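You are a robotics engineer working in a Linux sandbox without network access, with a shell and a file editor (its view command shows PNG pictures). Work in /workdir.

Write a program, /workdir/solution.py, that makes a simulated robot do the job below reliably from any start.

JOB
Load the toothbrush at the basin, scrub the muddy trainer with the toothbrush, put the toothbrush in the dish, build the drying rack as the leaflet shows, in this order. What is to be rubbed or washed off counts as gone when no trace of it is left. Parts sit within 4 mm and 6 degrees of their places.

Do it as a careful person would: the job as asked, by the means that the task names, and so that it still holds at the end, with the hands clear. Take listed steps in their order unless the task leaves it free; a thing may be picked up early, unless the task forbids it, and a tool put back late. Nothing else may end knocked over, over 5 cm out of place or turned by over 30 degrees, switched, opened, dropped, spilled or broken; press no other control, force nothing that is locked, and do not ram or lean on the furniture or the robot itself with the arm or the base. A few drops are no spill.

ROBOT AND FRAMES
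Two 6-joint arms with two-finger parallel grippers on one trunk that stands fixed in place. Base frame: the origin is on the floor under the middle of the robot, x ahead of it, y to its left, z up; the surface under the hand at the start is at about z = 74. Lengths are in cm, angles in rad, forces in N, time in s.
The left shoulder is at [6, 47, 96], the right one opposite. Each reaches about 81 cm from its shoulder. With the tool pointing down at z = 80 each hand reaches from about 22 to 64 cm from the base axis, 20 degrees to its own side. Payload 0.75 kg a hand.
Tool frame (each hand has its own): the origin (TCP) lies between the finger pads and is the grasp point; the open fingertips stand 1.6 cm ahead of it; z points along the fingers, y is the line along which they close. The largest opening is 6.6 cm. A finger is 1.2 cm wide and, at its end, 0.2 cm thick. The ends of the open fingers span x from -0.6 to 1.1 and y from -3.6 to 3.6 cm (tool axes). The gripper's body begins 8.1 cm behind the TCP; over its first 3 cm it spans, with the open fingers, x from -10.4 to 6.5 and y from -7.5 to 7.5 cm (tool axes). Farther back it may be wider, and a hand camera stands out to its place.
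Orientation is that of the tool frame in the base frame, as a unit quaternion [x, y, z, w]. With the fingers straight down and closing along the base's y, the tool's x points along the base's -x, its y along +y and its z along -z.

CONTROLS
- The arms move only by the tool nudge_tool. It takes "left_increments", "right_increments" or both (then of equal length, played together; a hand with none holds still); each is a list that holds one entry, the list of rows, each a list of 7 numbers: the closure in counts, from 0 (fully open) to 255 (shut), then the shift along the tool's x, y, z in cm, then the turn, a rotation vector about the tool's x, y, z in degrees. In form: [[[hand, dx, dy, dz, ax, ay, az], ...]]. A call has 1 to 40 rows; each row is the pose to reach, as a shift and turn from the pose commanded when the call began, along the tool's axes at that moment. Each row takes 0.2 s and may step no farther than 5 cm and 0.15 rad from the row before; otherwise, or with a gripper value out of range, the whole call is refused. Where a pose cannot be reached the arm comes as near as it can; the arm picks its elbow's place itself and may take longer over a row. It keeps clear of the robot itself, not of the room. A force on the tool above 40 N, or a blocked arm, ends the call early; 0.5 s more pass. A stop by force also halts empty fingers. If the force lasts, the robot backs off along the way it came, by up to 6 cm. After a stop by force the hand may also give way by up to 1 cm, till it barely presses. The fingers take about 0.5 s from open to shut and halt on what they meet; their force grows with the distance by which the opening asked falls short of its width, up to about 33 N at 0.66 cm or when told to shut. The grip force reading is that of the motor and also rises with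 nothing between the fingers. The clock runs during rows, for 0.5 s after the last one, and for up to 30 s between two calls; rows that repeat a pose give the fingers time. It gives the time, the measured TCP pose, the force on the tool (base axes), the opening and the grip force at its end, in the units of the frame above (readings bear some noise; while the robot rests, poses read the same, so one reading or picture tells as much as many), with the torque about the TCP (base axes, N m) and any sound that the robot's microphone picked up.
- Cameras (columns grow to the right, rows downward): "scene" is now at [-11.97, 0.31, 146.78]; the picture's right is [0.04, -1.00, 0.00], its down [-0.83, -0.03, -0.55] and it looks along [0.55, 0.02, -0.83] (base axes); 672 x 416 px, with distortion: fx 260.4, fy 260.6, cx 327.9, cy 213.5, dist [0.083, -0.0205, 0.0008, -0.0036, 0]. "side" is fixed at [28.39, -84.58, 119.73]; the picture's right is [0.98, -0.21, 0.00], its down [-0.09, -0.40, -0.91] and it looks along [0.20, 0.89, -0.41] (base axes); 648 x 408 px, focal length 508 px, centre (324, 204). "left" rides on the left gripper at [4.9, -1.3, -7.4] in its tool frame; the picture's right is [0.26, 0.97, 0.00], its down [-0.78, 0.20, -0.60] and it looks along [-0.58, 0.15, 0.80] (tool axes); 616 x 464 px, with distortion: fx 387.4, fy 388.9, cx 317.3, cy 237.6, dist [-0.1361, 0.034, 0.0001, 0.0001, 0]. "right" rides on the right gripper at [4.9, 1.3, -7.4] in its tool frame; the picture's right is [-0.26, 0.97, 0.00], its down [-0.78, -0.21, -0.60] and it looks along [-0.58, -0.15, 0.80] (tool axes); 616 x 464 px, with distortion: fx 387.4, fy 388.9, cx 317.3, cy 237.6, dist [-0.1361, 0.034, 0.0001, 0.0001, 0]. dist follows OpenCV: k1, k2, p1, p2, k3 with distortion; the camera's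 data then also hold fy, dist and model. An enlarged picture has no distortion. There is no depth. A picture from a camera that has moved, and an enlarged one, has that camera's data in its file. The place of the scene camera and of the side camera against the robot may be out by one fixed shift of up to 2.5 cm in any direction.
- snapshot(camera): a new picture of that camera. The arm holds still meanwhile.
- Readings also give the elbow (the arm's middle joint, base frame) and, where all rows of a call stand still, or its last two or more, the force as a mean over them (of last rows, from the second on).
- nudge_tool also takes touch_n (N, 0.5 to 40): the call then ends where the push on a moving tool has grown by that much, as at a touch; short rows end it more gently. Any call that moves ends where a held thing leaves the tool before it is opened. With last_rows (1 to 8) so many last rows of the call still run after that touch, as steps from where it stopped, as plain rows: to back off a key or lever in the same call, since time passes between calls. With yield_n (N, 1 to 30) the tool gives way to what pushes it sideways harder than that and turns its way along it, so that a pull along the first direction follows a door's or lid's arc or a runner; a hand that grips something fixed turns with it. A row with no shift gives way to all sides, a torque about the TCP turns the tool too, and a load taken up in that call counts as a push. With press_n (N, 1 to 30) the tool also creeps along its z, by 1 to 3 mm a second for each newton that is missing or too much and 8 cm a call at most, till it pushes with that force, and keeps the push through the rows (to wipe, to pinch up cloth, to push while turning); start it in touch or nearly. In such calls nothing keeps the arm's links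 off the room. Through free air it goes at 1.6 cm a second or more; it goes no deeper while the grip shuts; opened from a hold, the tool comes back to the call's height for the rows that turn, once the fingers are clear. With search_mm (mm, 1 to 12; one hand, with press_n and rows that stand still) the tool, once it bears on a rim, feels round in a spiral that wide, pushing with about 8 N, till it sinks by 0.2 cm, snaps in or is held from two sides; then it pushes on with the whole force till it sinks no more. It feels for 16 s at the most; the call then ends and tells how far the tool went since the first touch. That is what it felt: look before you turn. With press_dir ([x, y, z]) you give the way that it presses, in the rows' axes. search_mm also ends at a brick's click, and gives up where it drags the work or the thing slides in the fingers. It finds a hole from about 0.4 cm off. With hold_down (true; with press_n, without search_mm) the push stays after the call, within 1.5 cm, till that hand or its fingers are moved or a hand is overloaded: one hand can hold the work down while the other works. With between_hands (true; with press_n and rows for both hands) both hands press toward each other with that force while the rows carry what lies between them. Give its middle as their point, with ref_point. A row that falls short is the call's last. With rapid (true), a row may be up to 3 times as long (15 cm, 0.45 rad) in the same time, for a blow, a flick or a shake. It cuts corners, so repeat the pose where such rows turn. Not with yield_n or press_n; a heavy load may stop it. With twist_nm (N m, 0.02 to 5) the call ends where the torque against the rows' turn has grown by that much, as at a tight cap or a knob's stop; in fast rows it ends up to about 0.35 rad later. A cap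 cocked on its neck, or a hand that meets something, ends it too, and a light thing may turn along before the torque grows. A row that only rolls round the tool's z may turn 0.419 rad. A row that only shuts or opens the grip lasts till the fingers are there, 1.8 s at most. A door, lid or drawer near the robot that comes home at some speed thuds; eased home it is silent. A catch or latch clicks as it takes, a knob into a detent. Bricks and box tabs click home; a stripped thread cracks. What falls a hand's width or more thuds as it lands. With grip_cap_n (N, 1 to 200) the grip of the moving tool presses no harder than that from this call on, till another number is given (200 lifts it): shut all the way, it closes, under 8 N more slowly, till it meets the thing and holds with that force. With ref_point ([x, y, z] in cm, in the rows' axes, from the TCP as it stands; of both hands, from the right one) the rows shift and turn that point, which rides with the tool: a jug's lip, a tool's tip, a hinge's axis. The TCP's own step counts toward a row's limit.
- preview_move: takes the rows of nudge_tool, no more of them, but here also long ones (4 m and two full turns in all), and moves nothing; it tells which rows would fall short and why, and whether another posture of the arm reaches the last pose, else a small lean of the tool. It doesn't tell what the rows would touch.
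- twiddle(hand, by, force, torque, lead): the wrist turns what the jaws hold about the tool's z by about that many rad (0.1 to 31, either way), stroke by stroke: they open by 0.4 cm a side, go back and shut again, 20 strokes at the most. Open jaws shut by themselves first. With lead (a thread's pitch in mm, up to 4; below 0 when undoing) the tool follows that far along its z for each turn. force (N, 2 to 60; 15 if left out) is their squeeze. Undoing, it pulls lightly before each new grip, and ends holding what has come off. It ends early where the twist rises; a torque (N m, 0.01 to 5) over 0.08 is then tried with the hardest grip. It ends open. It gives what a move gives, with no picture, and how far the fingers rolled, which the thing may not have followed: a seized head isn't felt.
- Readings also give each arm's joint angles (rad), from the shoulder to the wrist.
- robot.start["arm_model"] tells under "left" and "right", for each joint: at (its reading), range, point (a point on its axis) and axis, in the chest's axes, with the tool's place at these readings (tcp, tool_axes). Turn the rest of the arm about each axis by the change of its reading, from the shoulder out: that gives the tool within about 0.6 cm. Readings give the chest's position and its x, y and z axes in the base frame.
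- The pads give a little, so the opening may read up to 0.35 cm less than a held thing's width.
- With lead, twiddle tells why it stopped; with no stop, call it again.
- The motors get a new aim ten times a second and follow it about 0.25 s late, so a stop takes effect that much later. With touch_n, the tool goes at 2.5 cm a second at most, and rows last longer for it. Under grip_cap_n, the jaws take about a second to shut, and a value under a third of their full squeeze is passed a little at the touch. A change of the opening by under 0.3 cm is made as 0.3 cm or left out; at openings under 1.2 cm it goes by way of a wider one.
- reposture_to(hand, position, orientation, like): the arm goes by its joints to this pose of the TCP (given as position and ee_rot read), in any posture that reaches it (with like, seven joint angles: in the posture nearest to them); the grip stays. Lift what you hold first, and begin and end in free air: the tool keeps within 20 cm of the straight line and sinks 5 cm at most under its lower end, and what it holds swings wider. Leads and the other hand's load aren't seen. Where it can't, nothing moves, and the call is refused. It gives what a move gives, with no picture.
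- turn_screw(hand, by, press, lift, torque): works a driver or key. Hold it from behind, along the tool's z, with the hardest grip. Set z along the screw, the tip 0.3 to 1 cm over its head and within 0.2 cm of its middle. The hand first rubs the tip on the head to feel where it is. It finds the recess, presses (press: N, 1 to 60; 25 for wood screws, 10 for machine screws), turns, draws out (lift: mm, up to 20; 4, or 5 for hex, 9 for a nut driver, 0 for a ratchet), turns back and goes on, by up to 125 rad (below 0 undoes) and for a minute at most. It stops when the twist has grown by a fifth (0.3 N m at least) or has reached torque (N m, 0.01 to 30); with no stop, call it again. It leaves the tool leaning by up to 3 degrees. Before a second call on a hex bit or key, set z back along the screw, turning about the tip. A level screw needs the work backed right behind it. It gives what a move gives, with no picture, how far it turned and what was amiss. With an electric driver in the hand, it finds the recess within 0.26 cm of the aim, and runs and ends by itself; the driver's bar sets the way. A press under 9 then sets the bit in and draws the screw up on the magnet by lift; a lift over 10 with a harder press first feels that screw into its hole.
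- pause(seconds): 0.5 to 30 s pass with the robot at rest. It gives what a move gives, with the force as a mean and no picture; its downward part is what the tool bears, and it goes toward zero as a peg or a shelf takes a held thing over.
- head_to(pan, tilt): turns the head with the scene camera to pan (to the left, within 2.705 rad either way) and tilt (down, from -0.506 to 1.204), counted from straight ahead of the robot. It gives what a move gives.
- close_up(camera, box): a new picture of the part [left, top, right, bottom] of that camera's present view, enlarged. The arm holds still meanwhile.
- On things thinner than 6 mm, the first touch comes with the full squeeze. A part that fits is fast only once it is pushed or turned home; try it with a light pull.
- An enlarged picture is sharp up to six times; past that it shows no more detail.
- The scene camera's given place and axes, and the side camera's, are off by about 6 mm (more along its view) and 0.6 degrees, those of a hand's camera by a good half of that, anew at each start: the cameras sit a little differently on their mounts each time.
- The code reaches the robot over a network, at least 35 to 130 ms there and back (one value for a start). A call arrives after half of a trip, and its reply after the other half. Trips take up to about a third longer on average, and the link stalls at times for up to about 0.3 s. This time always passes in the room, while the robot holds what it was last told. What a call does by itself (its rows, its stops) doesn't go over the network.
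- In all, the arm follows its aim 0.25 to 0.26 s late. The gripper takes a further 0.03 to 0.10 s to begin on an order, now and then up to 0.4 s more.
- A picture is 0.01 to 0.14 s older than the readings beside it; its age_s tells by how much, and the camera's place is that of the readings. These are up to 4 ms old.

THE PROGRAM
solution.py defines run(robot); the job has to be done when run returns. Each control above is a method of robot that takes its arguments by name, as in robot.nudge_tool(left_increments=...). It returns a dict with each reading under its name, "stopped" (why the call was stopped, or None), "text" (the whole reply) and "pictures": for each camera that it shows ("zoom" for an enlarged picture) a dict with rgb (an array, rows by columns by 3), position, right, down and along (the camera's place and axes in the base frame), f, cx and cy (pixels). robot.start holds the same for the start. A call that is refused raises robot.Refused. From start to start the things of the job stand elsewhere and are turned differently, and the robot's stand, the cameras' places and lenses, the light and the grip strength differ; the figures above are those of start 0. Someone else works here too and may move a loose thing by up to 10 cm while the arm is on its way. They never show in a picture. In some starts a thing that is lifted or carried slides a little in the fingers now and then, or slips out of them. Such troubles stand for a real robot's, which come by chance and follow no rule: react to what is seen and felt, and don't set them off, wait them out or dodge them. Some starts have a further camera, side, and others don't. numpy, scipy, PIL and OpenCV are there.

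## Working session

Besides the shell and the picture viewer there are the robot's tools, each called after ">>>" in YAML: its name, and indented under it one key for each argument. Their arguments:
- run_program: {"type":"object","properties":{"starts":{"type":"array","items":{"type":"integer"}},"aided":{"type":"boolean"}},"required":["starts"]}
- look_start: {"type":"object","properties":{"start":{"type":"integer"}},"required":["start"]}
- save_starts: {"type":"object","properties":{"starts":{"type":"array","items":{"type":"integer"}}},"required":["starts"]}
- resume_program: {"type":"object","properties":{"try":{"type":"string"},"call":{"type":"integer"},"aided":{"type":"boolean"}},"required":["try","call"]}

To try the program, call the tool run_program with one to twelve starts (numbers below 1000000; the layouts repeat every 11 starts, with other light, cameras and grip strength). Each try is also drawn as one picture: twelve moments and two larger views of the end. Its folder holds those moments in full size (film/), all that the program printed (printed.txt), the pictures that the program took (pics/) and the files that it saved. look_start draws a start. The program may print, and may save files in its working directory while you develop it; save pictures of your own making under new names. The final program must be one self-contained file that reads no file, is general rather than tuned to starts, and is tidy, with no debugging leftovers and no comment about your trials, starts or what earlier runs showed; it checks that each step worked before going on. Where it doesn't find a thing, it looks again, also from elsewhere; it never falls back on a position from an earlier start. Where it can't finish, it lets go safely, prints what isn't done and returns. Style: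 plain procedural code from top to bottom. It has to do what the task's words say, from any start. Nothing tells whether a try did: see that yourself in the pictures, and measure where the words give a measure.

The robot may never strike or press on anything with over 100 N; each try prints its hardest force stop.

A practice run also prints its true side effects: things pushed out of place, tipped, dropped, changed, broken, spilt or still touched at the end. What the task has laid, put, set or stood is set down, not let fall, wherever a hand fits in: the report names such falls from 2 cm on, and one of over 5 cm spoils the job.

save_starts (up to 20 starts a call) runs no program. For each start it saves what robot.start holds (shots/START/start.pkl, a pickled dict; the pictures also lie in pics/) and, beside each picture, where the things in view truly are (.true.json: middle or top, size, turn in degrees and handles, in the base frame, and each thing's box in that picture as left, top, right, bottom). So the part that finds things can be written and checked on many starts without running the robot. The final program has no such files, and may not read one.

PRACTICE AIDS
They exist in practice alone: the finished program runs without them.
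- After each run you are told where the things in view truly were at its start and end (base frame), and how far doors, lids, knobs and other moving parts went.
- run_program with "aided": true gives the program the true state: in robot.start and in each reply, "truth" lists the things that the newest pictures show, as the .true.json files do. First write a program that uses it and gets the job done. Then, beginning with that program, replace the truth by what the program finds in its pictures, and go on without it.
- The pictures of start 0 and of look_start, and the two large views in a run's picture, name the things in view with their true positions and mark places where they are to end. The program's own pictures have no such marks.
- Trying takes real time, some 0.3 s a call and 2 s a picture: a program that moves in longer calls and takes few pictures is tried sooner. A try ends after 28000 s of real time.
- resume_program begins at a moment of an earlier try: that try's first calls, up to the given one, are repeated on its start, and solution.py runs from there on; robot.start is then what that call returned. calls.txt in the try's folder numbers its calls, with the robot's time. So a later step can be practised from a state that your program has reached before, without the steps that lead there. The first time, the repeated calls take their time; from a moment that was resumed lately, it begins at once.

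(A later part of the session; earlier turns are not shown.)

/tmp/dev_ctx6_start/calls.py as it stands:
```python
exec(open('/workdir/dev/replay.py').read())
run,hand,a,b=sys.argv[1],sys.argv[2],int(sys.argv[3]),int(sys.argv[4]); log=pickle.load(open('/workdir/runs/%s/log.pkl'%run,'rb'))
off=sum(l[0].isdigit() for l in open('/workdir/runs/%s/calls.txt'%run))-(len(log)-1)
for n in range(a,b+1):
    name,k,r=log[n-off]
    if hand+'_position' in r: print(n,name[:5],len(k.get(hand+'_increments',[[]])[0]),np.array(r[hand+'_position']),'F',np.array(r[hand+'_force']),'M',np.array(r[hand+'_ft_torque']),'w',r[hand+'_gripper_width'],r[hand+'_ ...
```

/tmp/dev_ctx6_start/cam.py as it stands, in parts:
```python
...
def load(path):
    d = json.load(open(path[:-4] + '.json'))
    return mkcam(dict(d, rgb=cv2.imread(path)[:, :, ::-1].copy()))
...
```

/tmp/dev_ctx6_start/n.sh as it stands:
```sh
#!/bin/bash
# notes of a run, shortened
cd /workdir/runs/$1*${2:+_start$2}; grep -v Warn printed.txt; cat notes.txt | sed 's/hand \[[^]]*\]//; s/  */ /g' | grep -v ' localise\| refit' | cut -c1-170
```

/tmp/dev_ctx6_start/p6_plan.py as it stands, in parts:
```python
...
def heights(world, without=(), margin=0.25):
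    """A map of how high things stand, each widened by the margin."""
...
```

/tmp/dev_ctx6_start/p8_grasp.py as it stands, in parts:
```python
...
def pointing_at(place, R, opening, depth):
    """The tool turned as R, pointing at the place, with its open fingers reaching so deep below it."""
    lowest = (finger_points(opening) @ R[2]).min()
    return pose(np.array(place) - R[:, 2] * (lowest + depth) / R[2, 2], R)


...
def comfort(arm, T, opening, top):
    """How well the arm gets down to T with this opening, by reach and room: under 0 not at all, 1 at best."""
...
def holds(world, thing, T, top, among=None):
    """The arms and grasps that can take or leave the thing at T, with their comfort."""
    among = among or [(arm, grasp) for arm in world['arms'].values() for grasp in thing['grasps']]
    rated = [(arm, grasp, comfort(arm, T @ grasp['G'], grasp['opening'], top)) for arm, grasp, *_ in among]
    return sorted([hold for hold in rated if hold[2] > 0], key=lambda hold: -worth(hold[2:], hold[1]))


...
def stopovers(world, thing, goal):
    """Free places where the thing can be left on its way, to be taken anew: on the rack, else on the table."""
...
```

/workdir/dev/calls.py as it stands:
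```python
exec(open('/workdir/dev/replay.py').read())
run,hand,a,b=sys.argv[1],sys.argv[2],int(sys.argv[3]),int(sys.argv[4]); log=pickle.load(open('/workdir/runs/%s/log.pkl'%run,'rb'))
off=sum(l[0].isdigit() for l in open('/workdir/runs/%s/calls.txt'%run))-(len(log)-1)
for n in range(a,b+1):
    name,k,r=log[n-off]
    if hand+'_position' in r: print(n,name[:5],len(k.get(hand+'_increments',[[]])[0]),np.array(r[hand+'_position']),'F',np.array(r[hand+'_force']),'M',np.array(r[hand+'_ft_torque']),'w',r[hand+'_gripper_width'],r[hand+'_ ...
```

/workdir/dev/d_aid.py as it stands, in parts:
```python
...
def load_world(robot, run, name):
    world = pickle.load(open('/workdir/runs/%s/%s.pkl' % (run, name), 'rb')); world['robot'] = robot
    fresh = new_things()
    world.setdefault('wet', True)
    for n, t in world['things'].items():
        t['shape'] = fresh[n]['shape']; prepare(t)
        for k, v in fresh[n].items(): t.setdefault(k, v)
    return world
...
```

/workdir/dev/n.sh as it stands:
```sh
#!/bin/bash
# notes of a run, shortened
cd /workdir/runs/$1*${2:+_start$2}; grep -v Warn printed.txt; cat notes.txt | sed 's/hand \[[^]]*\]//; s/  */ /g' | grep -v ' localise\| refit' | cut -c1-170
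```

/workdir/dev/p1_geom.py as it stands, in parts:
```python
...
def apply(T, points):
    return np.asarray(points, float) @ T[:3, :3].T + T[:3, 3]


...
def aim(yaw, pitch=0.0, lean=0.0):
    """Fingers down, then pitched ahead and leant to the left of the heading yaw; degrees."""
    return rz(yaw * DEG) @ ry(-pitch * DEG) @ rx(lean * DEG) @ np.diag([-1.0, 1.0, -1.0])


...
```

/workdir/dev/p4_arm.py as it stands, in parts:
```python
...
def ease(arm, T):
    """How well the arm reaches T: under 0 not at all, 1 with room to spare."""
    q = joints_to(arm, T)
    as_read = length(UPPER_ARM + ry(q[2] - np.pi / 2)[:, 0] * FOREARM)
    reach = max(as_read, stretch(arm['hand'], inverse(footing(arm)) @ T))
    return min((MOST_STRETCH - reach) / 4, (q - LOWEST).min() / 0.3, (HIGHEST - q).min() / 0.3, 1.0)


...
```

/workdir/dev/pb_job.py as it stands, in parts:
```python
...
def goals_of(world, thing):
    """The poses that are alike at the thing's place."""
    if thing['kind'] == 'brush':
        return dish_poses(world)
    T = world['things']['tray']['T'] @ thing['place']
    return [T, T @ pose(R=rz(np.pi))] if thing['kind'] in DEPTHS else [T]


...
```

```bash
cd /workdir/dev; ./n.sh 027 23 | sed -n '/== rail2/,$p' | cut -c1-150 | head -14; echo; ./n.sh 027 19 | grep -B6 MISHAP | cut -c1-150; echo;  ./n.sh 027 12 | grep -A4 -B4 MISHAP | cut -c1-150;  ./n.sh 027 21 | grep -A4 -B2 MISHAP | cut -c1-150
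```

```text
 668 == rail2 off by 30.03 False [ 7.38 -24.77 -15.3 -0. -0. -88.99]
 668 move rail2 -0.00
 668 right [-0. -0.08 0.91] [ 0. 0.09 -1. ] [33.99 0.55 90.2 ] [0. 0. 0. 0. 0. 0.]
 675 look rail2 thing [0. 0. 0. 0. 0. 0.] 0.00 1526 #341 err [ 4.68 -7.25 0. ] yaw -88.2/1.0 tilt 0.0/0
 675 MISHAP the rail2 isn't seen where it should be
 679 measure tray [ 0. -0. -0. 0. 0. -0.] 0.95 2773 #345
 680 measure frame2 [ 0.01 -0. -0. -0. 0. 0.04] 0.65 985 #346 err [ 0.17 -0.14 0.05] yaw -180.0/-89.0 tilt 0.0/0
 681 measure rail2 [0. 0. 0. 0. 0. 0.] 0.00 888 #347 err [ 4.68 -7.25 0. ] yaw -88.2/1.0 tilt 0.0/0
 681 search rail2 0.25 [ 5.92 -15.78 -0. -0. 0. -1.81]
 682 measure rail2 [-0.3 -0.43 0. -0. 0. 4.73] 0.20 925 #348 err [ 10.3 -23.46 0. ] yaw -85.3/1.0 tilt 0.0/0
 682 MISHAP the rail2 is not found
 684 measure rail2 [0. 0. 0. 0. 0. 0.] 0.00 888 #350 err [ 4.68 -7.25 0. ] yaw -88.2/1.0 tilt 0.0/0
 684 search rail2 0.24 [ 5.92 -15.78 -0. -0. 0. -1.81]
 685 measure rail2 [-0.31 -0.43 0. -0. 0. 4.82] 0.20 927 #351 err [ 10.29 -23.46 0. ] yaw -85.2/1.0 tilt 0.0/0

 82 look toothbrush thing [ 0. -0.05 0. -0. 0. -0.34] 0.98 769 #46 err [-0.03 0.07 0.03] yaw 27.2/27.0 tilt 0.0/180
 86 at grasp [-0.02 -0.1 -0.05 0.03 0.09 -0.41]
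 87 width 1.08 [-0.06 -0.05 -0.11 -0.01 0.12 -0.3 ]
 91 look toothbrush thing [-0.08 -0.03 0.06 -0.08 0.19 -0.25] 1.00 571 #55 err [-0.12 0.06 -0. ] yaw 26.7/27.0 tilt 0.1/180
 99 look basin thing [-0.01 -0.03 0. -0. -0. 0.35] 0.86 1087 #58 err [-0.14 0.08 -3. ] yaw 8.1/-11.0 tilt 0.0/0
 101 look toothbrush thing [-0.2 -0.09 0.02 0.12 0.08 0.2 ] 0.98 679 #60 err [-0.18 0.06 0.16] yaw 30.1/30.0 tilt 44.8/135
 101 MISHAP the toothbrush doesn't get there as it is held
--
 139 look toothbrush thing [ 0.02 -0.03 0. -0. 0. -0.21] 0.97 767 #76 err [-0.05 0.07 0.03] yaw 27.8/28.0 tilt 0.0/180
 141 at grasp [ 0.02 0.1 0.01 -0.27 0.01 0.05]
 142 width 1.08 [-0.07 0.22 -0.01 0.13 0.03 0.2 ]
 147 look toothbrush thing [-0.05 -0.12 0.02 -0.25 0.41 0.24] 1.00 574 #82 err [-0.21 0.11 -0.05] yaw 27.9/28.0 tilt 0.4/180
 153 look basin thing [-0.05 0.02 0. -0. -0. -0.21] 0.90 1067 #85 err [-0.18 0.1 -3. ] yaw 7.9/-11.0 tilt 0.0/0
 155 look toothbrush thing [-0.01 -0.07 0.06 -0.05 -0.03 -0.09] 0.97 657 #87 err [-0.22 0.2 0.08] yaw 30.0/30.0 tilt 44.8/135
 155 MISHAP the toothbrush doesn't get there as it is held

 850 look left insole thing [-0.01 -0.02 0. -0. -0. 0.15] 1.00 1478 #454 err [-0.12 0.15 -0. ] yaw 3.5/3.0 tilt 0.0/0
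 853 at grasp [-0.01 -0.06 -0.03 0.08 -0.01 0.06]
 855 width 6.08 [-0.1 -0.19 -0.02 0.01 0.22 -0.34]
 859 look left insole thing [ 0.01 0.11 0.14 -1.69 -0.47 -0.14] 1.00 835 #460 err [-0.1 0.09 0.06] yaw 3.4/3.0 tilt 1.7/0
 865 MISHAP the right arm was stopped: stopped in row 20 (right hand): the held thing left the tool; the commanded pose is now the measured one
 869 MISHAP the left insole has slipped out of the fingers
 877 measure left insole [0.22 0.16 0. 0. 0. 0.28] 0.11 928 #467 err [5.77 0.1 2.83] yaw 3.7/2.0 tilt 0.6/2
 878 search left insole 0.83 [-5.43 0.35 -2.68 0.02 -0.57 -2.38]
 878 measure left insole [-0.41 -0.2 0. 0. -0. 0.37] 0.79 914 #468 err [-0.29 0.27 0.1 ] yaw 1.4/2.0 tilt 0.0/2
 878 == left insole off by 43.97 False [ 3.79 -41.01 -15.2 -0. -0. 0.88]
 772 width 1.07 [-0.16 0.02 0.09 0.01 0.17 0.5 ]
 777 look rail2 thing [ 0.04 -0.08 0.08 -0. -0.22 -0.39] 0.96 868 #405 err [-0.27 -0.04 0.07] yaw -91.1/-1.0 tilt 0.5/1
 779 MISHAP the rail2 has slipped out of the fingers
 784 measure tray [-0. -0. -0. 0. 0. -0.] 0.96 2644 #410
 785 measure frame1 [ 0. 0. 0. 0. -0. -0.02] 0.86 1149 #411 err [-0. -0.13 0.05] yaw -177.1/-87.0 tilt 0.0/0
 786 measure rail2 [ 0.01 0.2 -0. 0. 0. 0.37] 0.25 883 #412 err [ 0.43 3.62 10.45] yaw -90.9/-1.0 tilt 0.8/180
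 786 search rail2 0.46 [ -0.73 -3.16 -10.45 -0.77 0.18 0.28]
```

```bash
cd /workdir/dev; cat > r13.py <<'EOF'
exec(open('/workdir/dev/replay.py').read())
class R0: log=[0]
def world_of(run,name):
    return load_world(R0,run,name)
if __name__=='__main__':
  for run in ('027_start13','027_start14'):
    w=world_of(run,'w6'); th=w['things']['frame2']; goals=goals_of(w,th)
    print(run, th['T'][:3,3], [a['errors']*np.r_[[57]*6,1,1,1,57,57] for a in w['arms'].values()])
    top=heights(w,[th])
    here=holds(w,th,th['T'],top)
    for a,g,v in here[:12]: print(' here',a['hand'],g['G'][:3,3],g['G'][:3,2],g['final'],round(v,2))
    print(len(here))
    among=[(a,g) for a in w['arms'].values() for g in th['grasps'] if g['final']]
    for goal in goals:
        there=holds(w,th,goal,top,among); print('there',len(there),[(a['hand'],round(v,2)) for a,g,v in there[:4]])
    st=stopovers(w,th,goals[0]); print('stopovers',len(st))
    for T in st[::max(len(st)//12,1)]: print('   ',apply(T,[0,0,8.25]),T[:2,2])
EOF
python3 r13.py
```

```text
027_start13 [66.8  19.67 74.6 ] [array([ 2.04,  0.11,  0.17, -4.73, -1.36,  4.55,  0.02,  2.04, -0.16,  0.16, -0.36]), array([ 0.14,  0.01,  0.62, -1.55, -1.57, -0.49, -0.59,  2.44, -0.14, -0.12, -0.42])]
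0
there 108 [('left', 1.0), ('left', 1.0), ('left', 1.0), ('left', 1.0)]
there 0 []
stopovers 78
    [30.  32.  74.6] [ 0. -1.]
    [30.  36.  74.6] [ 1. -0.]
    [34.  32.  74.6] [ 1. -0.]
    [34.  36.  74.6] [ 1. -0.]
    [34.  36.  74.6] [-1.  0.]
    [38.  32.  74.6] [0. 1.]
    [38.  36.  74.6] [0.87 0.5 ]
    [38.  36.  74.6] [-0.87 -0.5 ]
    [42.  32.  74.6] [-1.  0.]
    [42.  36.  74.6] [0.5  0.87]
    [42.  36.  74.6] [-0.5  -0.87]
    [46.  36.  74.6] [ 0. -1.]
    [46.  36.  74.6] [-0.87  0.5 ]
027_start14 [67.23 20.28 74.6 ] [array([-1.21,  0.52, -0.19,  3.5 ,  2.05,  0.07,  0.39,  1.89, -0.08, -0.41, -0.28]), array([ 0.82,  0.01,  0.29, -1.31, -0.5 ,  0.06,  0.25,  1.48, -0.18,  0.09, -0.23])]
0
there 109 [('left', 1.0), ('left', 1.0), ('left', 1.0), ('left', 1.0)]
there 0 []
stopovers 147
    [30.  32.  74.6] [ 0. -1.]
    [34.  32.  74.6] [ 0. -1.]
    [34.  36.  74.6] [-0.87  0.5 ]
    [38.  36.  74.6] [ 1. -0.]
    [42.  32.  74.6] [ 0. -1.]
    [42.  36.  74.6] [-0.87  0.5 ]
    [46.  32.  74.6] [ 1. -0.]
    [46.  36.  74.6] [-1.  0.]
    [50.  32.  74.6] [0. 1.]
    [50.  36.  74.6] [-0.87 -0.5 ]
    [54.  32.  74.6] [-1.  0.]
    [54.  36.  74.6] [-0.5  -0.87]
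    [58.  36.  74.6] [0. 1.]
```

```bash
cd /workdir; python3 - <<'EOF'
import pickle,cv2,numpy as np
ims=[]
for run in ('027_start13','027_start14','027_start16','027_start23'):
    log=pickle.load(open('runs/%s/log.pkl'%run,'rb'))
    im=[r for n,k,r in log if n=='snapshot' and k['camera']=='scene'][-1]['pictures']['scene']['rgb']
    ims.append(cv2.resize(im[70:290,40:600],None,fx=1.3,fy=1.3))
cv2.imwrite('m.png',np.vstack([np.hstack(ims[:2]),np.hstack(ims[2:])])[:,:,::-1])
EOF
```

```text
(no output)
```

View /workdir/m.png

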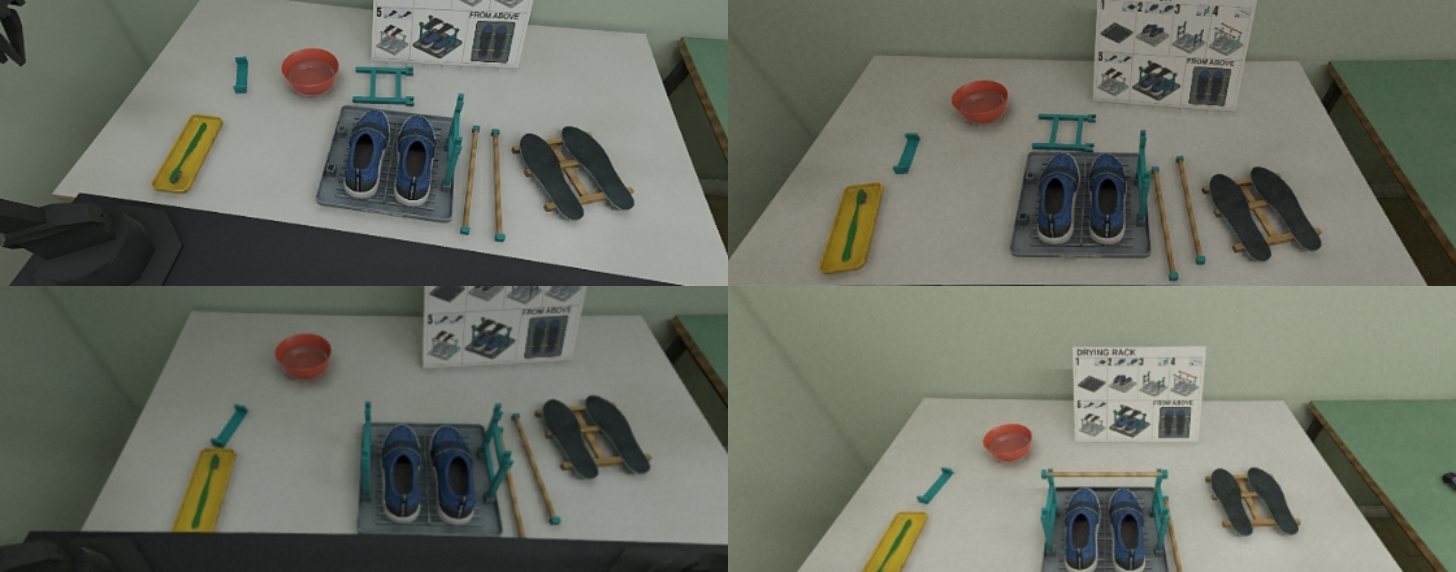

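```bash
cd /workdir/dev; grep -A2 "== frame2" ../runs/025_start[23]/notes.txt | cut -c1-170| head -20; cat > r14.py <<'EOF'
__name__='x'; exec(open('/workdir/dev/r13.py').read())
for run in ('027_start13','027_start14'):
    w=world_of(run,'w6'); th=w['things']['frame2']; top=heights(w,[th]); arm=w['arms']['left']
    tree=cKDTree(th['skin']); out=[]
    spots=[((x,0,z),0) for x in (-3.5,-2,0,2,3.5) for z in (5.2,12.2)]+[((x,0,z),90) for x in (-6,6) for z in (1,2.5,8.7,14.6)]
    for place,y0 in spots:
      for yaw in (0,180):
        for skew in (-30,-20,-10,0,10,20,30):
          for lean in (-20,-10,0,10,20):
            for pitch in range(-70,71,5):
                R=th['T'][:3,:3]@th['lying'][:3,:3].T@aim(y0+yaw+skew,pitch,lean)
                if R[0,2]<0: continue
                T=pointing_at(apply(th['T'],place),R,3.2,.45)
                if ease(arm,T)<=0: continue
                c=comfort(arm,T,3.2,top)
                if c>0:
                    n=th['T'][:3,:3]@([0,0,1] if y0==0 else [1,0,0])
                    out.append((np.degrees(np.arccos(min(abs(R[:,1]@n),1))),-c,place,yaw,skew,lean,pitch,ease(arm,T)))
    print(run,len(out))
    for lim in (1,11,16,21,26,31):
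        s=sorted([o for o in out if o[0]<lim],key=lambda o:o[1])[:3]
        print(lim,['%.0f c%.2f %s y%d s%d l%d p%d e%.2f'%((o[0],-o[1])+o[2:]) for o in s])
EOF
time python3 r14.py
```

```text
../runs/025_start2/notes.txt: 418 == frame2 off by 24.46 False
../runs/025_start2/notes.txt- 419 move frame2 -1.70
../runs/025_start2/notes.txt- 419 left [-6.48  1.62  7.94] [ 0.26 -0.88  0.41] [53.14 27.87 74.6 ]
--
../runs/025_start2/notes.txt: 463 == frame2 off by 16.23 False
../runs/025_start2/notes.txt- 464 move frame2 -0.00
../runs/025_start2/notes.txt- 464 left [ 0.    1.15 12.2 ] [ 0. -1. -0.] [42.24 15.91 74.4 ]
--
../runs/025_start2/notes.txt: 514 == frame2 off by 0.03 False
../runs/025_start2/notes.txt- 514 saved w7 after call 292
../runs/025_start2/notes.txt- 515 == rail2 off by 25.44 False
--
../runs/025_start3/notes.txt: 439 == frame2 off by 24.37 False
../runs/025_start3/notes.txt- 440 move frame2 -1.54
../runs/025_start3/notes.txt- 440 left [-6.42  1.47  8.17] [ 0.26 -0.91  0.33] [62.25 32.   74.6 ]
--
../runs/025_start3/notes.txt: 487 == frame2 off by 24.09 False
../runs/025_start3/notes.txt- 487 move frame2 -0.00
../runs/025_start3/notes.txt- 487 left [ 0.    1.15 12.2 ] [ 0. -1. -0.] [42.82 17.9  74.4 ]
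--
027_start13 286
1 []
11 ['10 c0.69 (-6, 0, 1) y0 s0 l-10 p-20 e0.46', '10 c0.60 (-6, 0, 1) y180 s0 l10 p15 e0.36', '10 c0.58 (-6, 0, 1) y0 s0 l-10 p-15 e0.35']
16 ['10 c0.69 (-6, 0, 1) y0 s0 l-10 p-20 e0.46', '16 c0.68 (-6, 0, 1) y180 s10 l10 p15 e0.41', '16 c0.66 (-6, 0, 1) y0 s10 l-10 p-15 e0.40']
21 ['20 c1.00 (-6, 0, 1) y0 s-10 l-20 p-15 e0.68', '21 c1.00 (-6, 0, 1) y0 s-10 l-20 p-10 e0.61', '20 c1.00 (-6, 0, 1) y0 s0 l-20 p-15 e0.70']
26 ['20 c1.00 (-6, 0, 1) y0 s-10 l-20 p-15 e0.68', '21 c1.00 (-6, 0, 1) y0 s-10 l-20 p-10 e0.61', '20 c1.00 (-6, 0, 1) y0 s0 l-20 p-15 e0.70']
31 ['20 c1.00 (-6, 0, 1) y0 s-10 l-20 p-15 e0.68', '21 c1.00 (-6, 0, 1) y0 s-10 l-20 p-10 e0.61', '20 c1.00 (-6, 0, 1) y0 s0 l-20 p-15 e0.70']
027_start14 659
1 []
11 ['10 c0.93 (-6, 0, 1) y180 s0 l10 p30 e0.56', '10 c0.92 (-6, 0, 1) y180 s0 l10 p35 e0.55', '10 c0.90 (-6, 0, 1) y180 s0 l10 p25 e0.54']
16 ['16 c1.00 (-6, 0, 1) y180 s-10 l20 p40 e0.64', '16 c1.00 (-6, 0, 2.5) y180 s-10 l20 p40 e0.60', '10 c0.93 (-6, 0, 1) y180 s0 l10 p30 e0.56']
21 ['20 c1.00 (-3.5, 0, 5.2) y0 s0 l-20 p30 e0.61', '16 c1.00 (-6, 0, 1) y0 s-10 l-20 p-35 e0.67', '17 c1.00 (-6, 0, 1) y0 s-10 l-20 p-30 e0.71']
26 ['20 c1.00 (-3.5, 0, 5.2) y0 s0 l-20 p30 e0.61', '23 c1.00 (-6, 0, 1) y0 s-20 l-20 p-20 e0.63', '24 c1.00 (-6, 0, 1) y0 s-20 l-20 p-15 e0.66']
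31 ['20 c1.00 (-3.5, 0, 5.2) y0 s0 l-20 p30 e0.61', '23 c1.00 (-6, 0, 1) y0 s-20 l-20 p-20 e0.63', '24 c1.00 (-6, 0, 1) y0 s-20 l-20 p-15 e0.66']
real	0m11.852s
user	0m11.911s
sys	0m0.081s
```

```bash
cd /workdir/dev; python3 calls.py 027_start16 left 394 414 | cut -c1-200; ./n.sh 027 16 | sed -n '/== frame2/,$p' | head -8 | cut -c1-150; grep -h -A6 "frame2 -1\.[0-9]" ../runs/02[567]*/notes.txt | grep -v "look\|at grasp" | cut -c1-120 | head -60; grep -h -A6 "frame2 -1\.[0-9]" ../runs/02[567]*/notes.txt | grep -A1 width | grep look | sed 's/hand \[[^]]*\]//' | cut -c1-120
```

```text
395 nudge 34 [53.92 -2.19 79.1 ] F [-14.4  14.4   4.7] M [ 0.24  0.19 -0.04] w 3.15 0.1  
398 nudge 4 [54.12 -2.1  77.9 ] F [-15.7  14.5   5. ] M [ 0.15  0.22 -0.06] w 3.15 0.0  
399 nudge 5 [54.27 -1.95 76.35] F [-15.7  13.2   6.1] M [ 0.25  0.27 -0.06] w 3.15 0.0  
400 nudge 1 [54.39 -1.89 76.24] F [-18.6  15.4   5.4] M [-0.15 -0.23  0.08] w 3.15 0.0  
401 nudge 1 [54.44 -1.9  76.2 ] F [-16.7  15.9   6.4] M [-0.1  -0.04  0.06] w 3.15 0.0  
402 nudge 1 [54.46 -1.89 76.18] F [-0.4  2.3  6.4] M [-0.07  0.07 -0.01] w 3.09 0.1  
403 nudge 1 [54.42 -1.89 76.2 ] F [ 9.2 -6.8 -5.4] M [-0.16 -0.1   0.1 ] w 3.11 0.1  
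404 nudge 1 [54.4  -1.89 76.21] F [ 12.9 -10.   -5.7] M [-0.16 -0.07  0.04] w 3.14 0.0  
405 nudge 1 [54.37 -1.91 76.22] F [ 15.3 -11.6  -5.4] M [ 0.04  0.1  -0.02] w 3.14 0.1  
406 nudge 1 [54.4  -1.96 76.18] F [ 15.2 -10.5   4.2] M [ 0.28  0.49 -0.14] w 3.09 0.1  
407 nudge 1 [54.37 -1.92 76.18] F [-9.   9.7  4.4] M [-0.14  0.01  0.08] w 3.11 0.0  
408 nudge 2 [54.29 -2.02 76.21] F [-3.8  4.5  4.5] M [-0.07  0.1  -0.06] w 1.43 33.3  
409 nudge 6 [53.89 -1.74 77.04] F [ 7.5 -6.4 -8.5] M [-0.22 -0.12  0.05] w 1.32 33.4  
412 nudge 30 [53.86 -1.67 84.62] F [ 11.4 -11.    0.6] M [ 0.26  0.24 -0.05] w 0.0 24.4 stopped in row 6 (left hand): the held thing left the tool;  
413 nudge 26 [ 27.16  61.57 108.38] F [9.2 5.  4.4] M [ 0.12 -0.27 -0.05] w 0.0 24.8  
414 repos 0 [ 26.88  61.71 108.16] F [1.9 1.1 5.1] M [-0.06  0.27  0.09] w 0.0 24.4  
 778 == frame2 off by 26.36 False [23.63 5.11 0.2 89.81 6.96 7.12]
 780 move frame2 -1.66
 780 left [-6.51 1.56 7.61] [ 0.26 -0.79 0.55] [57.14 24.12 74.6 ] [0. 0. 0. 0. 0. 0.]
 788 look frame2 thing [-0.08 -0. 0. -0. 0. 0.2 ] 0.84 1999 #397 err [-0.01 0.07 0. ] yaw 9.2/99.0 tilt 90.0/90
 802 at grasp [-0.09 -0.05 -0.05 0.21 -0.04 -0.4 ]
 803 width 1.43 [ 0.01 0.06 -0.08 -0.1 0.27 0. ]
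 807 look frame2 thing [-1.18 0.39 0.6 1.04 -7.04 7.38] 0.84 1596 #411 err [-0.06 0.03 -0.08] yaw 16.2/-163.0 tilt 90.5/90
 809 MISHAP the frame2 has slipped out of the fingers
 419 move frame2 -1.70
 419 left [-6.48  1.62  7.94] [ 0.26 -0.88  0.41] [53.14 27.87 74.6 ]
 430 width 1.36 [-0.15  0.06 -0.2   0.09  0.37  0.14]
--
 440 move frame2 -1.54
 440 left [-6.42  1.47  8.17] [ 0.26 -0.91  0.33] [62.25 32.   74.6 ]
 459 width 1.44 [ 0.15 -0.05  0.02 -0.62 -0.14  0.75]
--
 610 move frame2 -1.45
 610 right [-6.48  1.62  9.46] [ 0.26 -0.88 -0.41] [ 58.   -27.75  74.6 ] [0. 0. 0. 0. 0. 0.]
 621 width 1.40 [-0.   -0.11 -0.05 -0.08  0.08 -0.19]
--
 722 move frame2 -1.56
 722 right [-6.51  1.56  9.79] [ 0.26 -0.79 -0.55] [38.   24.25 74.6 ] [0. 0. 0. 0. 0. 0.]
 734 width 1.38 [-0.07 -0.08 -0.13 -0.21  0.04  0.04]
--
 658 move frame2 -1.24
 658 left [-3.89  1.27  5.2 ] [ 0.57 -0.82 -0.  ] [50.25 24.   74.6 ] [0. 0. 0. 0. 0. 0.]
 668 width 1.29 [-0.05 -0.03  0.02  0.13 -0.1   0.07]
--
 488 move frame2 -1.49
 488 right [-3.89  1.27 12.2 ] [ 0.57 -0.82 -0.  ] [35.83 -7.77 74.4 ] [0. 0. 0. 0. 0. 0.]
 497 width 1.31 [-0.02 -0.01 -0.11  0.03  0.1   0.15]
--
 780 move frame2 -1.66
 780 left [-6.51  1.56  7.61] [ 0.26 -0.79  0.55] [57.14 24.12 74.6 ] [0. 0. 0. 0. 0. 0.]
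 803 width 1.43 [ 0.01  0.06 -0.08 -0.1   0.27  0.  ]
 809 MISHAP the frame2 has slipped out of the fingers
--
 819 move frame2 -1.62
 819 right [-3.74  1.29 12.2 ] [ 0.5  -0.87 -0.  ] [21.75 16.   74.6 ] [0. 0. 0. 0. 0. 0.]
 828 MISHAP the frame2 isn't seen where it should be
 836 measure frame2 [-0.02  0.75  0.    0.   -0.    0.07] 0.34 1736 #425 err [-2.25  6.47 -0.  ] yaw 19.2/109.0 tilt 90.
 837 search frame2 0.87 [ 2.47 -5.52 -0.   -0.    0.   -0.12]
 838 measure frame2 [-0.28 -0.11  0.    0.   -0.    0.13] 0.97 1708 #426 err [-0.04  0.09 -0.  ] yaw 19.1/109.0 tilt 90.
--
 840 move frame2 -1.33
 840 right [-1.03  1.23 12.2 ] [ 0.64 -0.77 -0.  ] [21.75 16.   74.6 ] [0. 0. 0. 0. 0. 0.]
 850 width 1.30 [-0.02  0.12 -0.    0.39  0.15  0.15]
--
 565 move frame2 -1.71
 565 right [-3.69  0.99 12.2 ] [ 0.57 -0.82  0.  ] [ 25.88 -55.14  74.6 ] [0. 0. 0. 0. 0. 0.]
 573 MISHAP the frame2 isn't seen where it should be
 581 measure frame2 [ 0.23 -0.03  0.   -0.   -0.   -0.25] 0.35 1871 #261 err [-1.04  6.81  0.  ] yaw 8.9/99.0 tilt 90.0/
 581 search frame2 0.87 [ 1.44 -6.73 -0.   -0.    0.    0.87]
 582 measure frame2 [-0.15  0.02  0.    0.   -0.   -1.04] 0.99 1878 #262 err [ 0.03  0.13 -0.  ] yaw 9.0/99.0 tilt 90.0/
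--
 583 move frame2 -1.12
 583 right [-0.89  1.27 12.2 ] [ 0.57 -0.82 -0.  ] [39.86 -4.98 74.4 ] [0. 0. 0. 0. 0. 0.]
 593 width 1.30 [-0.14  0.07  0.    0.08  0.35 -0.25]
--
 574 move frame2 -1.23
 574 left [-3.89  1.27  5.2 ] [ 0.57 -0.82 -0.  ] [50.25 28.   74.6 ] [0. 0. 0. 0. 0. 0.]
 587 width 1.29 [ 0.04  0.01  0.09  0.11  0.   -0.15]
--
 662 move frame2 -1.05
 662 left [-4.03  1.23  5.2 ] [ 0.64 -0.77 -0.  ] [54.25 24.   74.6 ] [0. 0. 0. 0. 0. 0.]
 673 width 1.30 [-0.04  0.09 -0.02  0.05  0.06  0.17]
--
 563 move frame2 -1.52
 433 look frame2  thing [-0.67  0.21  0.72  1.3  -3.51  3.95] 0.98 1575 #244 err [-0.07 -0.08  0.11] yaw 11.3/-156.0 til
 462 look frame2  thing [-0.65  0.27  0.04 -0.6  -2.02  3.45] 0.82 1821 #257 err [-0.04 -0.05 -0.73] yaw 1.1/-177.0 tilt
 624 look frame2  thing [ 0.62 -0.59  0.83 -1.82 -7.67 -5.63] 1.00 1794 #335 err [-0.23 -0.2   0.14] yaw -10.5/166.0 til
 737 look frame2  thing [ 1.15 -0.55  0.46 -0.36 -4.58 -7.16] 0.99 2123 #412 err [ 0.08 -0.33  0.04] yaw 0.9/179.0 tilt 
 672 look frame2  thing [-0.15 -0.02  0.14  0.24  0.28  0.08] 1.00 1846 #378 err [-0.21  0.07  0.03] yaw 3.0/-13.0 tilt 
 501 look frame2  thing [-0.02  0.02  0.02 -0.31  0.23 -0.44] 0.93 2148 #250 err [-0.11  0.13 -0.04] yaw -5.1/19.0 tilt 
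 807 look frame2  thing [-1.18  0.39  0.6   1.04 -7.04  7.38] 0.84 1596 #411 err [-0.06  0.03 -0.08] yaw 16.2/-163.0 til
 853 look frame2  thing [ 0.1  -0.23 -0.03 -0.5   0.12 -0.4 ] 0.97 2398 #436 err [-0.08  0.11  0.01] yaw 19.2/42.0 tilt 
 596 look frame2  thing [ 0.06 -0.17  0.07  0.09 -0.3   0.16] 0.97 2085 #272 err [0.03 0.18 0.05] yaw 9.4/55.0 tilt 89.8
 590 look frame2  thing [-0.15 -0.06  0.12  0.23  0.15  0.35] 0.97 2014 #302 err [-0.2  -0.03  0.03] yaw 3.1/-23.0 tilt 
 676 look frame2  thing [-0.16 -0.1   0.17 -0.09 -0.41  0.65] 0.98 2013 #343 err [-0.17 -0.3   0.14] yaw 1.0/141.0 tilt 
 584 look frame2  thing [-0.06 -0.19  0.04 -0.33 -0.32 -0.91] 0.96 2328 #298 err [-0.12  0.04  0.1 ] yaw 0.4/33.0 tilt 8
```

View /workdir/runs/027_start16/look_411.jpg

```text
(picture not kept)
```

```bash
cd /workdir/dev; python3 - <<'EOF'
import pickle,glob,numpy as np
for d in sorted(glob.glob('/workdir/runs/027*')):
    log=pickle.load(open(d+'/log.pkl','rb')); last={}; out=[]
    for n,(nm,k,r) in enumerate(log):
        for t in r.get('truth',[]):
            if t['name'] in('rack tray','basin','brush rest','insole rest','dish') and 'centre' in t:
                v=np.r_[t['centre'][:2],t['yaw']]
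                p=last.setdefault(t['name'],v)
                if np.hypot(*(v-p)[:2])>.25 or abs(v-p)[2]>1.5: out.append('%s #%d %s'%(t['name'],n,np.round(v-p,1))); last[t['name']]=v
    print(d[18:],out)
EOF
./n.sh 027 16 | sed -n '/== right trainer/,/== frame2/p' | cut -c1-150 | grep -v "at grasp\|width" | head -50
```

```text
start12 ['rack tray #215 [0.  0.3 0. ]']
start13 []
start14 []
start15 ['brush rest #130 [-0.4  0.   0. ]']
start16 ['rack tray #167 [ 1.2  0.  -3. ]', 'brush rest #178 [-0.6  0.2  1. ]']
start17 []
start18 []
start19 []
start20 []
start21 []
start22 []
start23 []
 507 == right trainer off by 30.94 False [-4.55 30.59 -0.86 -0. -0. 1.98]
 508 move right trainer -0.70
 508 left [-5.19 -2.29 7.62] [-0.01 -0.33 -0.95] [36.52 -4.71 74.86] [0. 0. 0. 0. 0. 0.]
 513 look right trainer thing [ 0.01 -0.01 0. 0. 0. -0.1 ] 0.97 1374 #242 err [-0.02 -0.02 0. ] yaw 1.8/2.0 tilt 0.0/0
 532 look right trainer thing [0. 0. 0. 0. 0. 0.] 0.13 570 #250 err [ 0.04 -0.06 0.28] yaw -0.1/-1.0 tilt 0.2/3
 548 down [-0.18 0.31 -0.27 0.73 0.39 -0.18] 0.00
 557 measure tray [ 0. -0. -0. 0. 0. -0.01] 0.99 6368 #264
 558 measure left trainer [ 0. 0. 0. -0. -0. 0.01] 0.94 1106 #265 err [-0.11 0. 0. ] yaw 1.4/1.0 tilt 0.0/0
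 559 measure right trainer [ 0.04 -0.26 0. -0. -0. -0.56] 0.91 1178 #266 err [ 0.05 -0.06 -0.04] yaw -0.6/-1.0 tilt 0.0/0
 559 == right trainer off by 10.94 False [-0.06 10.94 0. -0. -0. -0.55]
 559 move right trainer -0.00
 559 right [-5.19 -2.29 7.62] [-0.01 -0.33 -0.95] [ 36.63 -15.92 74.86] [0. 0. 0. 0. 0. 0.]
 564 look right trainer thing [-0.01 0. 0. 0. 0. 0.08] 0.87 1271 #269 err [ 0.04 -0.06 -0.04] yaw -0.5/-1.0 tilt 0.0/0
 579 look right trainer thing [0. 0. 0. 0. 0. 0.] 0.17 452 #277 err [0.12 0.01 0.14] yaw -0.0/-1.0 tilt 0.5/1
 586 down [ 0.01 -0.04 0.21 0.12 0.11 0.08] 0.00
 594 measure tray [ 0.03 0.15 -0. 0. 0. -0.05] 0.98 6253 #286
 595 measure right trainer [ 0.02 0.18 0. 0. -0. -0.17] 0.95 1115 #287 err [ 0.2 0.03 -0.04] yaw -0.2/-1.0 tilt 0.0/0
 595 == right trainer off by 0.03 False [-0.01 0.03 0. -0. -0. -0.11]
 595 saved w4 after call 287
 596 == left trainer off by 30.77 False [-0.28 30.76 -0.86 -0. -0. 1.52]
 596 move left trainer -0.30
 596 left [-5.2 -2.36 7.55] [-0. -0.24 -0.97] [36.68 -4.57 74.86] [0. 0. 0. 0. 0. 0.]
 601 look left trainer thing [-0.01 -0.01 -0. -0. -0. -0.07] 0.98 1692 #291 err [-0.06 0.04 0. ] yaw 1.3/1.0 tilt 0.0/0
 618 look left trainer thing [0. 0. 0. 0. 0. 0.] 0.21 523 #298 err [ 0.11 -0.18 -0.02] yaw -0.3/0.0 tilt 0.8/2
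 638 down [ 0. -0.05 -0.08 0.06 -0.08 -0.46] 0.00
 647 measure tray [-0. 0. -0. 0. 0. -0.01] 0.95 3136 #314
 647 measure dish [ 0.01 -0. 0. 0. -0. -0.01] 0.99 768 #315 err [-0.14 -0.01 -0.8 ] yaw 0.3/-90.0 tilt 0.0/0
 648 measure left trainer [-0.05 0.32 0. -0. -0. 1.29] 0.94 1151 #316 err [ 0.09 0.02 -0.04] yaw 1.2/1.0 tilt 0.0/0
 649 measure right trainer [-0. 0. 0. 0. -0. -0.] 0.95 1110 #317 err [ 0.2 0.03 -0.04] yaw -0.2/-1.0 tilt 0.0/0
 649 == left trainer off by 0.32 False [-0.04 0.32 -0. -0. -0. 1.3 ]
 649 move left trainer -0.00
 649 right [-5.19 2.29 7.62] [-0.01 0.33 -0.95] [36.68 -4.57 74.86] [0. 0. 0. 0. 0. 0.]
 654 look left trainer thing [-0.01 0.01 -0. -0. 0. 0.11] 0.94 1547 #320 err [ 0.08 0.03 -0.04] yaw 1.3/1.0 tilt 0.0/0
 667 look left trainer thing [0. 0. 0. 0. 0. 0.] 0.49 469 #328 err [0.13 0.05 0.18] yaw 0.0/0.0 tilt 0.4/2
 676 down [-0.04 -0.14 -0.01 -0.29 0.02 -0.04] 0.00
 685 measure left trainer [-0.06 0.25 0. -0. 0. 0.46] 0.95 1129 #338 err [ 0.17 -0.05 -0.04] yaw 0.3/0.0 tilt 0.0/0
 685 == left trainer off by 0.26 False [-0.06 0.25 0. -0. 0. 0.46]
 685 move left trainer -0.00
 685 right [-5.19 2.29 7.62] [-0.01 0.33 -0.95] [36.68 -4.57 74.86] [0. 0. 0. 0. 0. 0.]
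 691 look left trainer thing [-0.01 0.04 -0. -0. 0. 0.11] 0.97 1491 #341 err [ 0.16 -0.01 -0.04] yaw 0.4/0.0 tilt 0.0/0
 704 look left trainer thing [0. 0. 0. 0. 0. 0.] 0.54 474 #348 err [ 0.09 -0.04 0.17] yaw -0.4/0.0 tilt 0.1/3
 712 down [ 0.01 0.04 0.01 0.02 0.07 -0.14] 0.00
 721 measure left trainer [ 0.01 0.16 0. -0. -0. 0.39] 0.93 1154 #358 err [ 0.17 -0.04 -0.04] yaw 0.1/0.0 tilt 0.0/0
 721 == left trainer off by 0.07 False [ 0.03 0.06 0. -0. -0. 0.2 ]
 721 saved w5 after call 358
 722 == frame1 off by 29.14 False [26.92 11.16 0.2 89.97 -3.12 -2.9 ]
 722 move frame1 -0.07
 722 right [-0.34 1.28 12.2 ] [ 0.26 -0.97 -0. ] [ 36.51 -23.37 74.4 ] [0. 0. 0. 0. 0. 0.]
 728 look frame1 thing [-0.01 0. 0. 0. 0. 0.02] 0.96 2756 #362 err [0.03 0.03 0. ] yaw -3.8/86.0 tilt 90.0/90
 736 look frame1 thing [ 0.01 -0.14 0.05 0.28 -0.03 -0.17] 0.99 2395 #370 err [0.09 0.02 0.02] yaw -4.1/19.0 tilt 90.1/90
```

```bash
cd /workdir/dev; ./n.sh 027 16 | sed -n '/saved w1/,/saved w3/p' | cut -c1-150 | grep -v "at grasp\|width"; python3 calls.py 027_start16 left 140 180 | cut -c1-200
```

```text
 161 saved w1 after call 72
 170 measure toothbrush [ 0.02 -0.05 0. -0. -0. 0.34] 0.97 717 #76 err [-0.14 0.06 0.03] yaw -15.9/-16.0 tilt 0.0/180
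 171 mud 821 0.48144323 [8.05 0.25] #77
 176 look toothbrush thing [ 0.11 -0.04 0. -0. -0. -0.21] 0.95 1159 #80 err [-0.02 0.02 0.03] yaw -16.1/-16.0 tilt 0.0/180
 184 look toothbrush thing [-0.07 0.05 0.06 -0.03 -0.28 -0.08] 0.98 995 #87 err [-0.18 0.06 0.07] yaw -16.3/-16.0 tilt 0.2/179
 192 look right trainer thing [ 0.02 0. 0. 0. -0. 0.07] 0.89 1880 #90 err [-0.03 -0.01 0. ] yaw 0.1/0.0 tilt 0.0/0
 195 look toothbrush thing [-0.29 0.18 -0.72 4.93 0.02 -1.44] 0.96 1131 #92 err [-0.03 0.18 0. ] yaw 88.6/88.0 tilt 18.5/161
 196 mud 815 0.47815976 [8.01 0.24] #93
 196 bare 0.66 [ 4.96 0.06 -1.45]
 218 look right trainer thing [-0.08 -0.01 0. 0. -0. 0.07] 0.82 1993 #99 err [-0.01 -0.02 0. ] yaw 0.2/0.0 tilt 0.0/0
 220 look toothbrush thing [-0.01 -0.02 -0.01 1.2 0.02 -0.39] 0.96 1127 #101 err [-0.04 0.1 0.06] yaw 88.3/88.0 tilt 19.1/160
 221 mud 765 0.43458197 [8.07 0.25] #102
 221 bare 0.49 [ 5.82 0.39 -1.74]
 244 look right trainer thing [-0.09 -0.01 0. 0. -0. 0.27] 0.83 1960 #108 err [ 0. -0.03 0. ] yaw 0.4/0.0 tilt 0.0/0
 247 look toothbrush thing [-0.05 0.04 -0.07 1.34 0.02 -0.46] 0.97 1109 #110 err [-0.07 0.06 -0.03] yaw 87.8/87.0 tilt 19.6/160
 248 mud 643 0.3690908 [8.1 0.31] #111
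 248 bare 0.37 [ 7.47 0.27 -2.23]
 271 look right trainer thing [-0.14 -0.03 0. 0. -0. 0.4 ] 0.82 2033 #117 err [-0.04 -0.06 0. ] yaw 0.8/1.0 tilt 0.0/0
 274 look toothbrush thing [-0.02 0. -0.07 1.8 -0.01 -0.58] 0.97 1102 #119 err [-0.07 0.05 0.04] yaw 86.9/87.0 tilt 20.0/159
 275 mud 221 0.27257288 [ 8.89 -0.04] #120
 275 bare 0.18 [ 8.99 -0.05 -3.14]
 284 look toothbrush thing [-0.02 -0.01 -0.13 -0.11 -0.59 -0.14] 0.99 1007 #123 err [-0.23 0.04 0.07] yaw -16.0/-16.0 tilt 10.8/170
 296 down [-0.22 0.07 1.13 2.89 9.81 -0.08] 2.82
 304 measure right trainer [ 0.05 0.01 -0. -0. 0. 0.05] 0.96 903 #139 err [ 0.01 -0.05 0. ] yaw 0.9/1.0 tilt 0.0/0
 305 measure toothbrush [ 0.14 0.06 0. -0. -0. 0.3 ] 0.97 714 #140 err [-0.18 0.08 0.03] yaw -15.8/-16.0 tilt 0.0/180
 311 look toothbrush thing [ 0.05 -0.02 0. -0. -0. -0.22] 0.96 1132 #143 err [-0.14 0.06 0.03] yaw -16.1/-16.0 tilt 0.0/180
 319 look toothbrush thing [-0.05 0.01 0.04 -0.03 -0.2 0.05] 0.97 991 #150 err [-0.11 0.01 -0.01] yaw -16.1/-16.0 tilt 0.5/179
 326 look right trainer thing [-0.01 -0. 0. 0. -0. 0.02] 0.85 1885 #153 err [-0. -0.05 0. ] yaw 0.9/1.0 tilt 0.0/0
 329 look toothbrush thing [-0.11 -0.01 -0.33 2.94 0.05 -0.72] 0.98 1106 #155 err [-0.06 0.04 -0.03] yaw 89.9/90.0 tilt 18.2/162
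 330 mud 205 0.26712996 [ 8.86 -0.09] #156
 330 bare 0.52 [ 3.14 0.22 -0.99]
 358 look right trainer thing [-0.09 0. 0. 0. -0. 0.33] 0.82 1928 #162 err [-0.09 -0.05 0. ] yaw 1.2/1.0 tilt 0.0/0
 361 look toothbrush thing [-0.24 0.14 -0.71 7.08 0.12 -2.21] 0.98 1107 #164 err [-0.09 0.05 0.07] yaw 87.8/87.0 tilt 20.5/159
 363 mud 0 0.06814155 #165
 363 bare 0.32 [ 9.85 0.22 -3.07]
 389 look right trainer thing [-0.12 -0.06 0. 0. -0. 0.65] 0.81 1968 #171 err [ 1.19 -0.01 0. ] yaw 1.9/2.0 tilt 0.0/0
 392 look toothbrush thing [-0.18 0.07 -0.36 3.52 0.16 -1.68] 0.98 1114 #173 err [1.15 0.05 0.01] yaw 86.0/86.0 tilt 22.4/157
 393 mud 0 0.07112694 #174
 393 bare 0.20 [13.5 -0.02 -4.82]
 404 look toothbrush thing [-0.01 -0.03 -0.09 -0.19 -0.68 0.03] 0.99 1026 #177 err [ 0.91 -0.02 0.15] yaw -16.5/-17.0 tilt 15.1/165
 411 down [-0.56 0.09 1.73 4.03 14.58 0.37] 4.14
 421 measure tray [ 0.09 -0.03 -0. 0. 0. -0.99] 0.41 9401 #186
 422 measure toothbrush [ 0.35 0.02 0. -0. -0. 0.2 ] 0.97 730 #187 err [1.01 0.08 0.03] yaw -15.9/-16.0 tilt 0.0/180
 422 measure right trainer [ 0.04 0.02 -0. 0. -0. 0. ] 0.95 904 #188 err [1.23 0.01 0. ] yaw 1.9/2.0 tilt 0.0/0
 423 search tray 0.86 [ 1.72 0.07 0. -0. -0. -3.91]
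 425 measure tray [ 0.01 -0. -0. 0. 0. 0. ] 1.00 9482 #190
 430 look toothbrush thing [ 0.23 -0.06 0. -0. -0. -0.15] 0.94 1148 #193 err [ 0.01 -0. 0.03] yaw -16.0/-16.0 tilt 0.0/180
 441 look toothbrush thing [-0.28 0.05 0.1 -0.04 -0.3 0.54] 0.98 990 #204 err [-0.28 0.07 0.07] yaw -15.6/-16.0 tilt 0.3/179
 449 look right trainer thing [-0.02 0. 0. 0. -0. 0.06] 0.87 1847 #207 err [-0.03 -0. 0. ] yaw 1.9/2.0 tilt 0.0/0
 452 look toothbrush thing [ 0.01 -0.02 0.04 -0.36 0. 0.19] 0.98 1110 #209 err [-0.07 0.04 0.03] yaw 91.9/92.0 tilt 17.8/162
 453 mud 0 0.0630174 #210
 453 bare 0.62 [-0.57 -0.03 -0.02]
 476 look right trainer thing [-0.01 -0. 0. 0. -0. -0.02] 0.84 1904 #216 err [-0.04 -0.01 0. ] yaw 1.9/2.0 tilt 0.0/0
 478 look toothbrush thing [-0.14 0.04 -0.33 3.51 0.15 -1.34] 0.98 1108 #218 err [-0.1 0. 0.01] yaw 91.0/91.0 tilt 18.1/160
 479 mud 0 0.06643462 #219
 489 look toothbrush thing [-0.03 -0. -0.15 0.04 -0.76 -0.35] 0.98 1090 #222 err [-0.21 -0.01 0.04] yaw -0.2/0.0 tilt 3.1/177
 499 down [-0.06 -0.02 -0.14 -0.1 -0.05 0.1 ] 0.00
 501 saved w2 after call 233
 505 measure dish [ 0. -0.01 0. 0. 0. 0.01] 1.00 768 #237 err [-0.21 -0.06 -0.8 ] yaw 0.3/-90.0 tilt 0.0/0
 506 measure toothbrush [ 0.09 0.08 0. 0. -0. 0.3 ] 0.96 781 #238 err [-0.13 0.03 -0.05] yaw 0.6/0.0 tilt 2.3/177
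 506 == toothbrush off by 0.02 False [ 0.08 0.09 -0. -0. -0. 0.28]
 506 saved w3 after call 238
141 nudge 23 [60.28 33.98 80.24] F [ 2.4 -0.6  3.9] M [ 0.13  0.3  -0.01] w 2.94 0.1  
144 nudge 3 [60.29 33.77 78.95] F [-14.7   4.7   3.4] M [0.07 0.31 0.  ] w 2.94 0.1  
145 nudge 4 [60.48 33.65 77.84] F [-6.4  3.1  4.1] M [0.05 0.27 0.04] w 2.94 0.1  
146 nudge 1 [60.37 33.74 77.63] F [ 6.2 -2.   3.9] M [0.03 0.29 0.09] w 2.94 0.0  
147 nudge 2 [60.36 33.79 77.6 ] F [ 5.6 -3.   5.8] M [0.03 0.45 0.04] w 1.13 33.2  
148 nudge 6 [60.15 33.92 79.25] F [-2.2  0.1 -7.1] M [ 0.01 -0.34 -0.04] w 1.13 33.0  
151 nudge 20 [41.13 14.12 86.44] F [ 16.2 -13.5  -2. ] M [ 0.02 -0.06 -0.04] w 1.13 33.3  
157 nudge 8 [40.64 13.85 81.47] F [ 3.6 -2.9  4. ] M [ 0.26  0.18 -0.03] w 1.13 33.1  
158 nudge 40 [42.8  13.93 80.38] F [ 17.5 -13.4  -4.1] M [ 0.14  0.22 -0.06] w 1.15 32.7  
159 nudge 9 [43.44 13.77 80.6 ] F [-0.7  0.4 -5.2] M [-0.22 -0.23  0.02] w 1.15 33.3  
160 nudge 10 [40.71 13.81 86.41] F [12.2 -9.8 -3.9] M [-0.16 -0.27 -0.01] w 1.13 33.4  
166 nudge 8 [39.71 14.09 81.59] F [ 3.2 -2.8  3. ] M [ 0.22  0.18 -0.06] w 1.13 32.9  
167 nudge 40 [41.62 14.12 80.63] F [ 16.5 -12.4  -4.3] M [ 0.13  0.19 -0.06] w 1.15 33.0  
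168 nudge 9 [42.42 14.   80.85] F [-2.1  1.  -4.1] M [-0.18 -0.11  0.01] w 1.15 32.4  
169 nudge 10 [39.63 14.05 86.63] F [ 14.3 -11.5  -3.3] M [-0.15 -0.26 -0.01] w 1.15 33.1  
175 nudge 31 [60.68 33.79 84.42] F [ 2.9 -1.1  4.6] M [0.05 0.31 0.05] w 1.13 32.8  
178 nudge 10 [60.79 33.74 78.4 ] F [ 3.4 -2.   5.7] M [0.22 0.56 0.  ] w 1.13 33.0  
179 nudge 3 [60.74 33.76 77.67] F [ 5.7 -1.9  5.6] M [ 0.2   0.58 -0.03] w 1.13 33.4  
180 nudge 5 [60.77 33.75 77.38] F [0.6 0.1 9.9] M [0.11 0.68 0.01] w 1.13 32.3  
```

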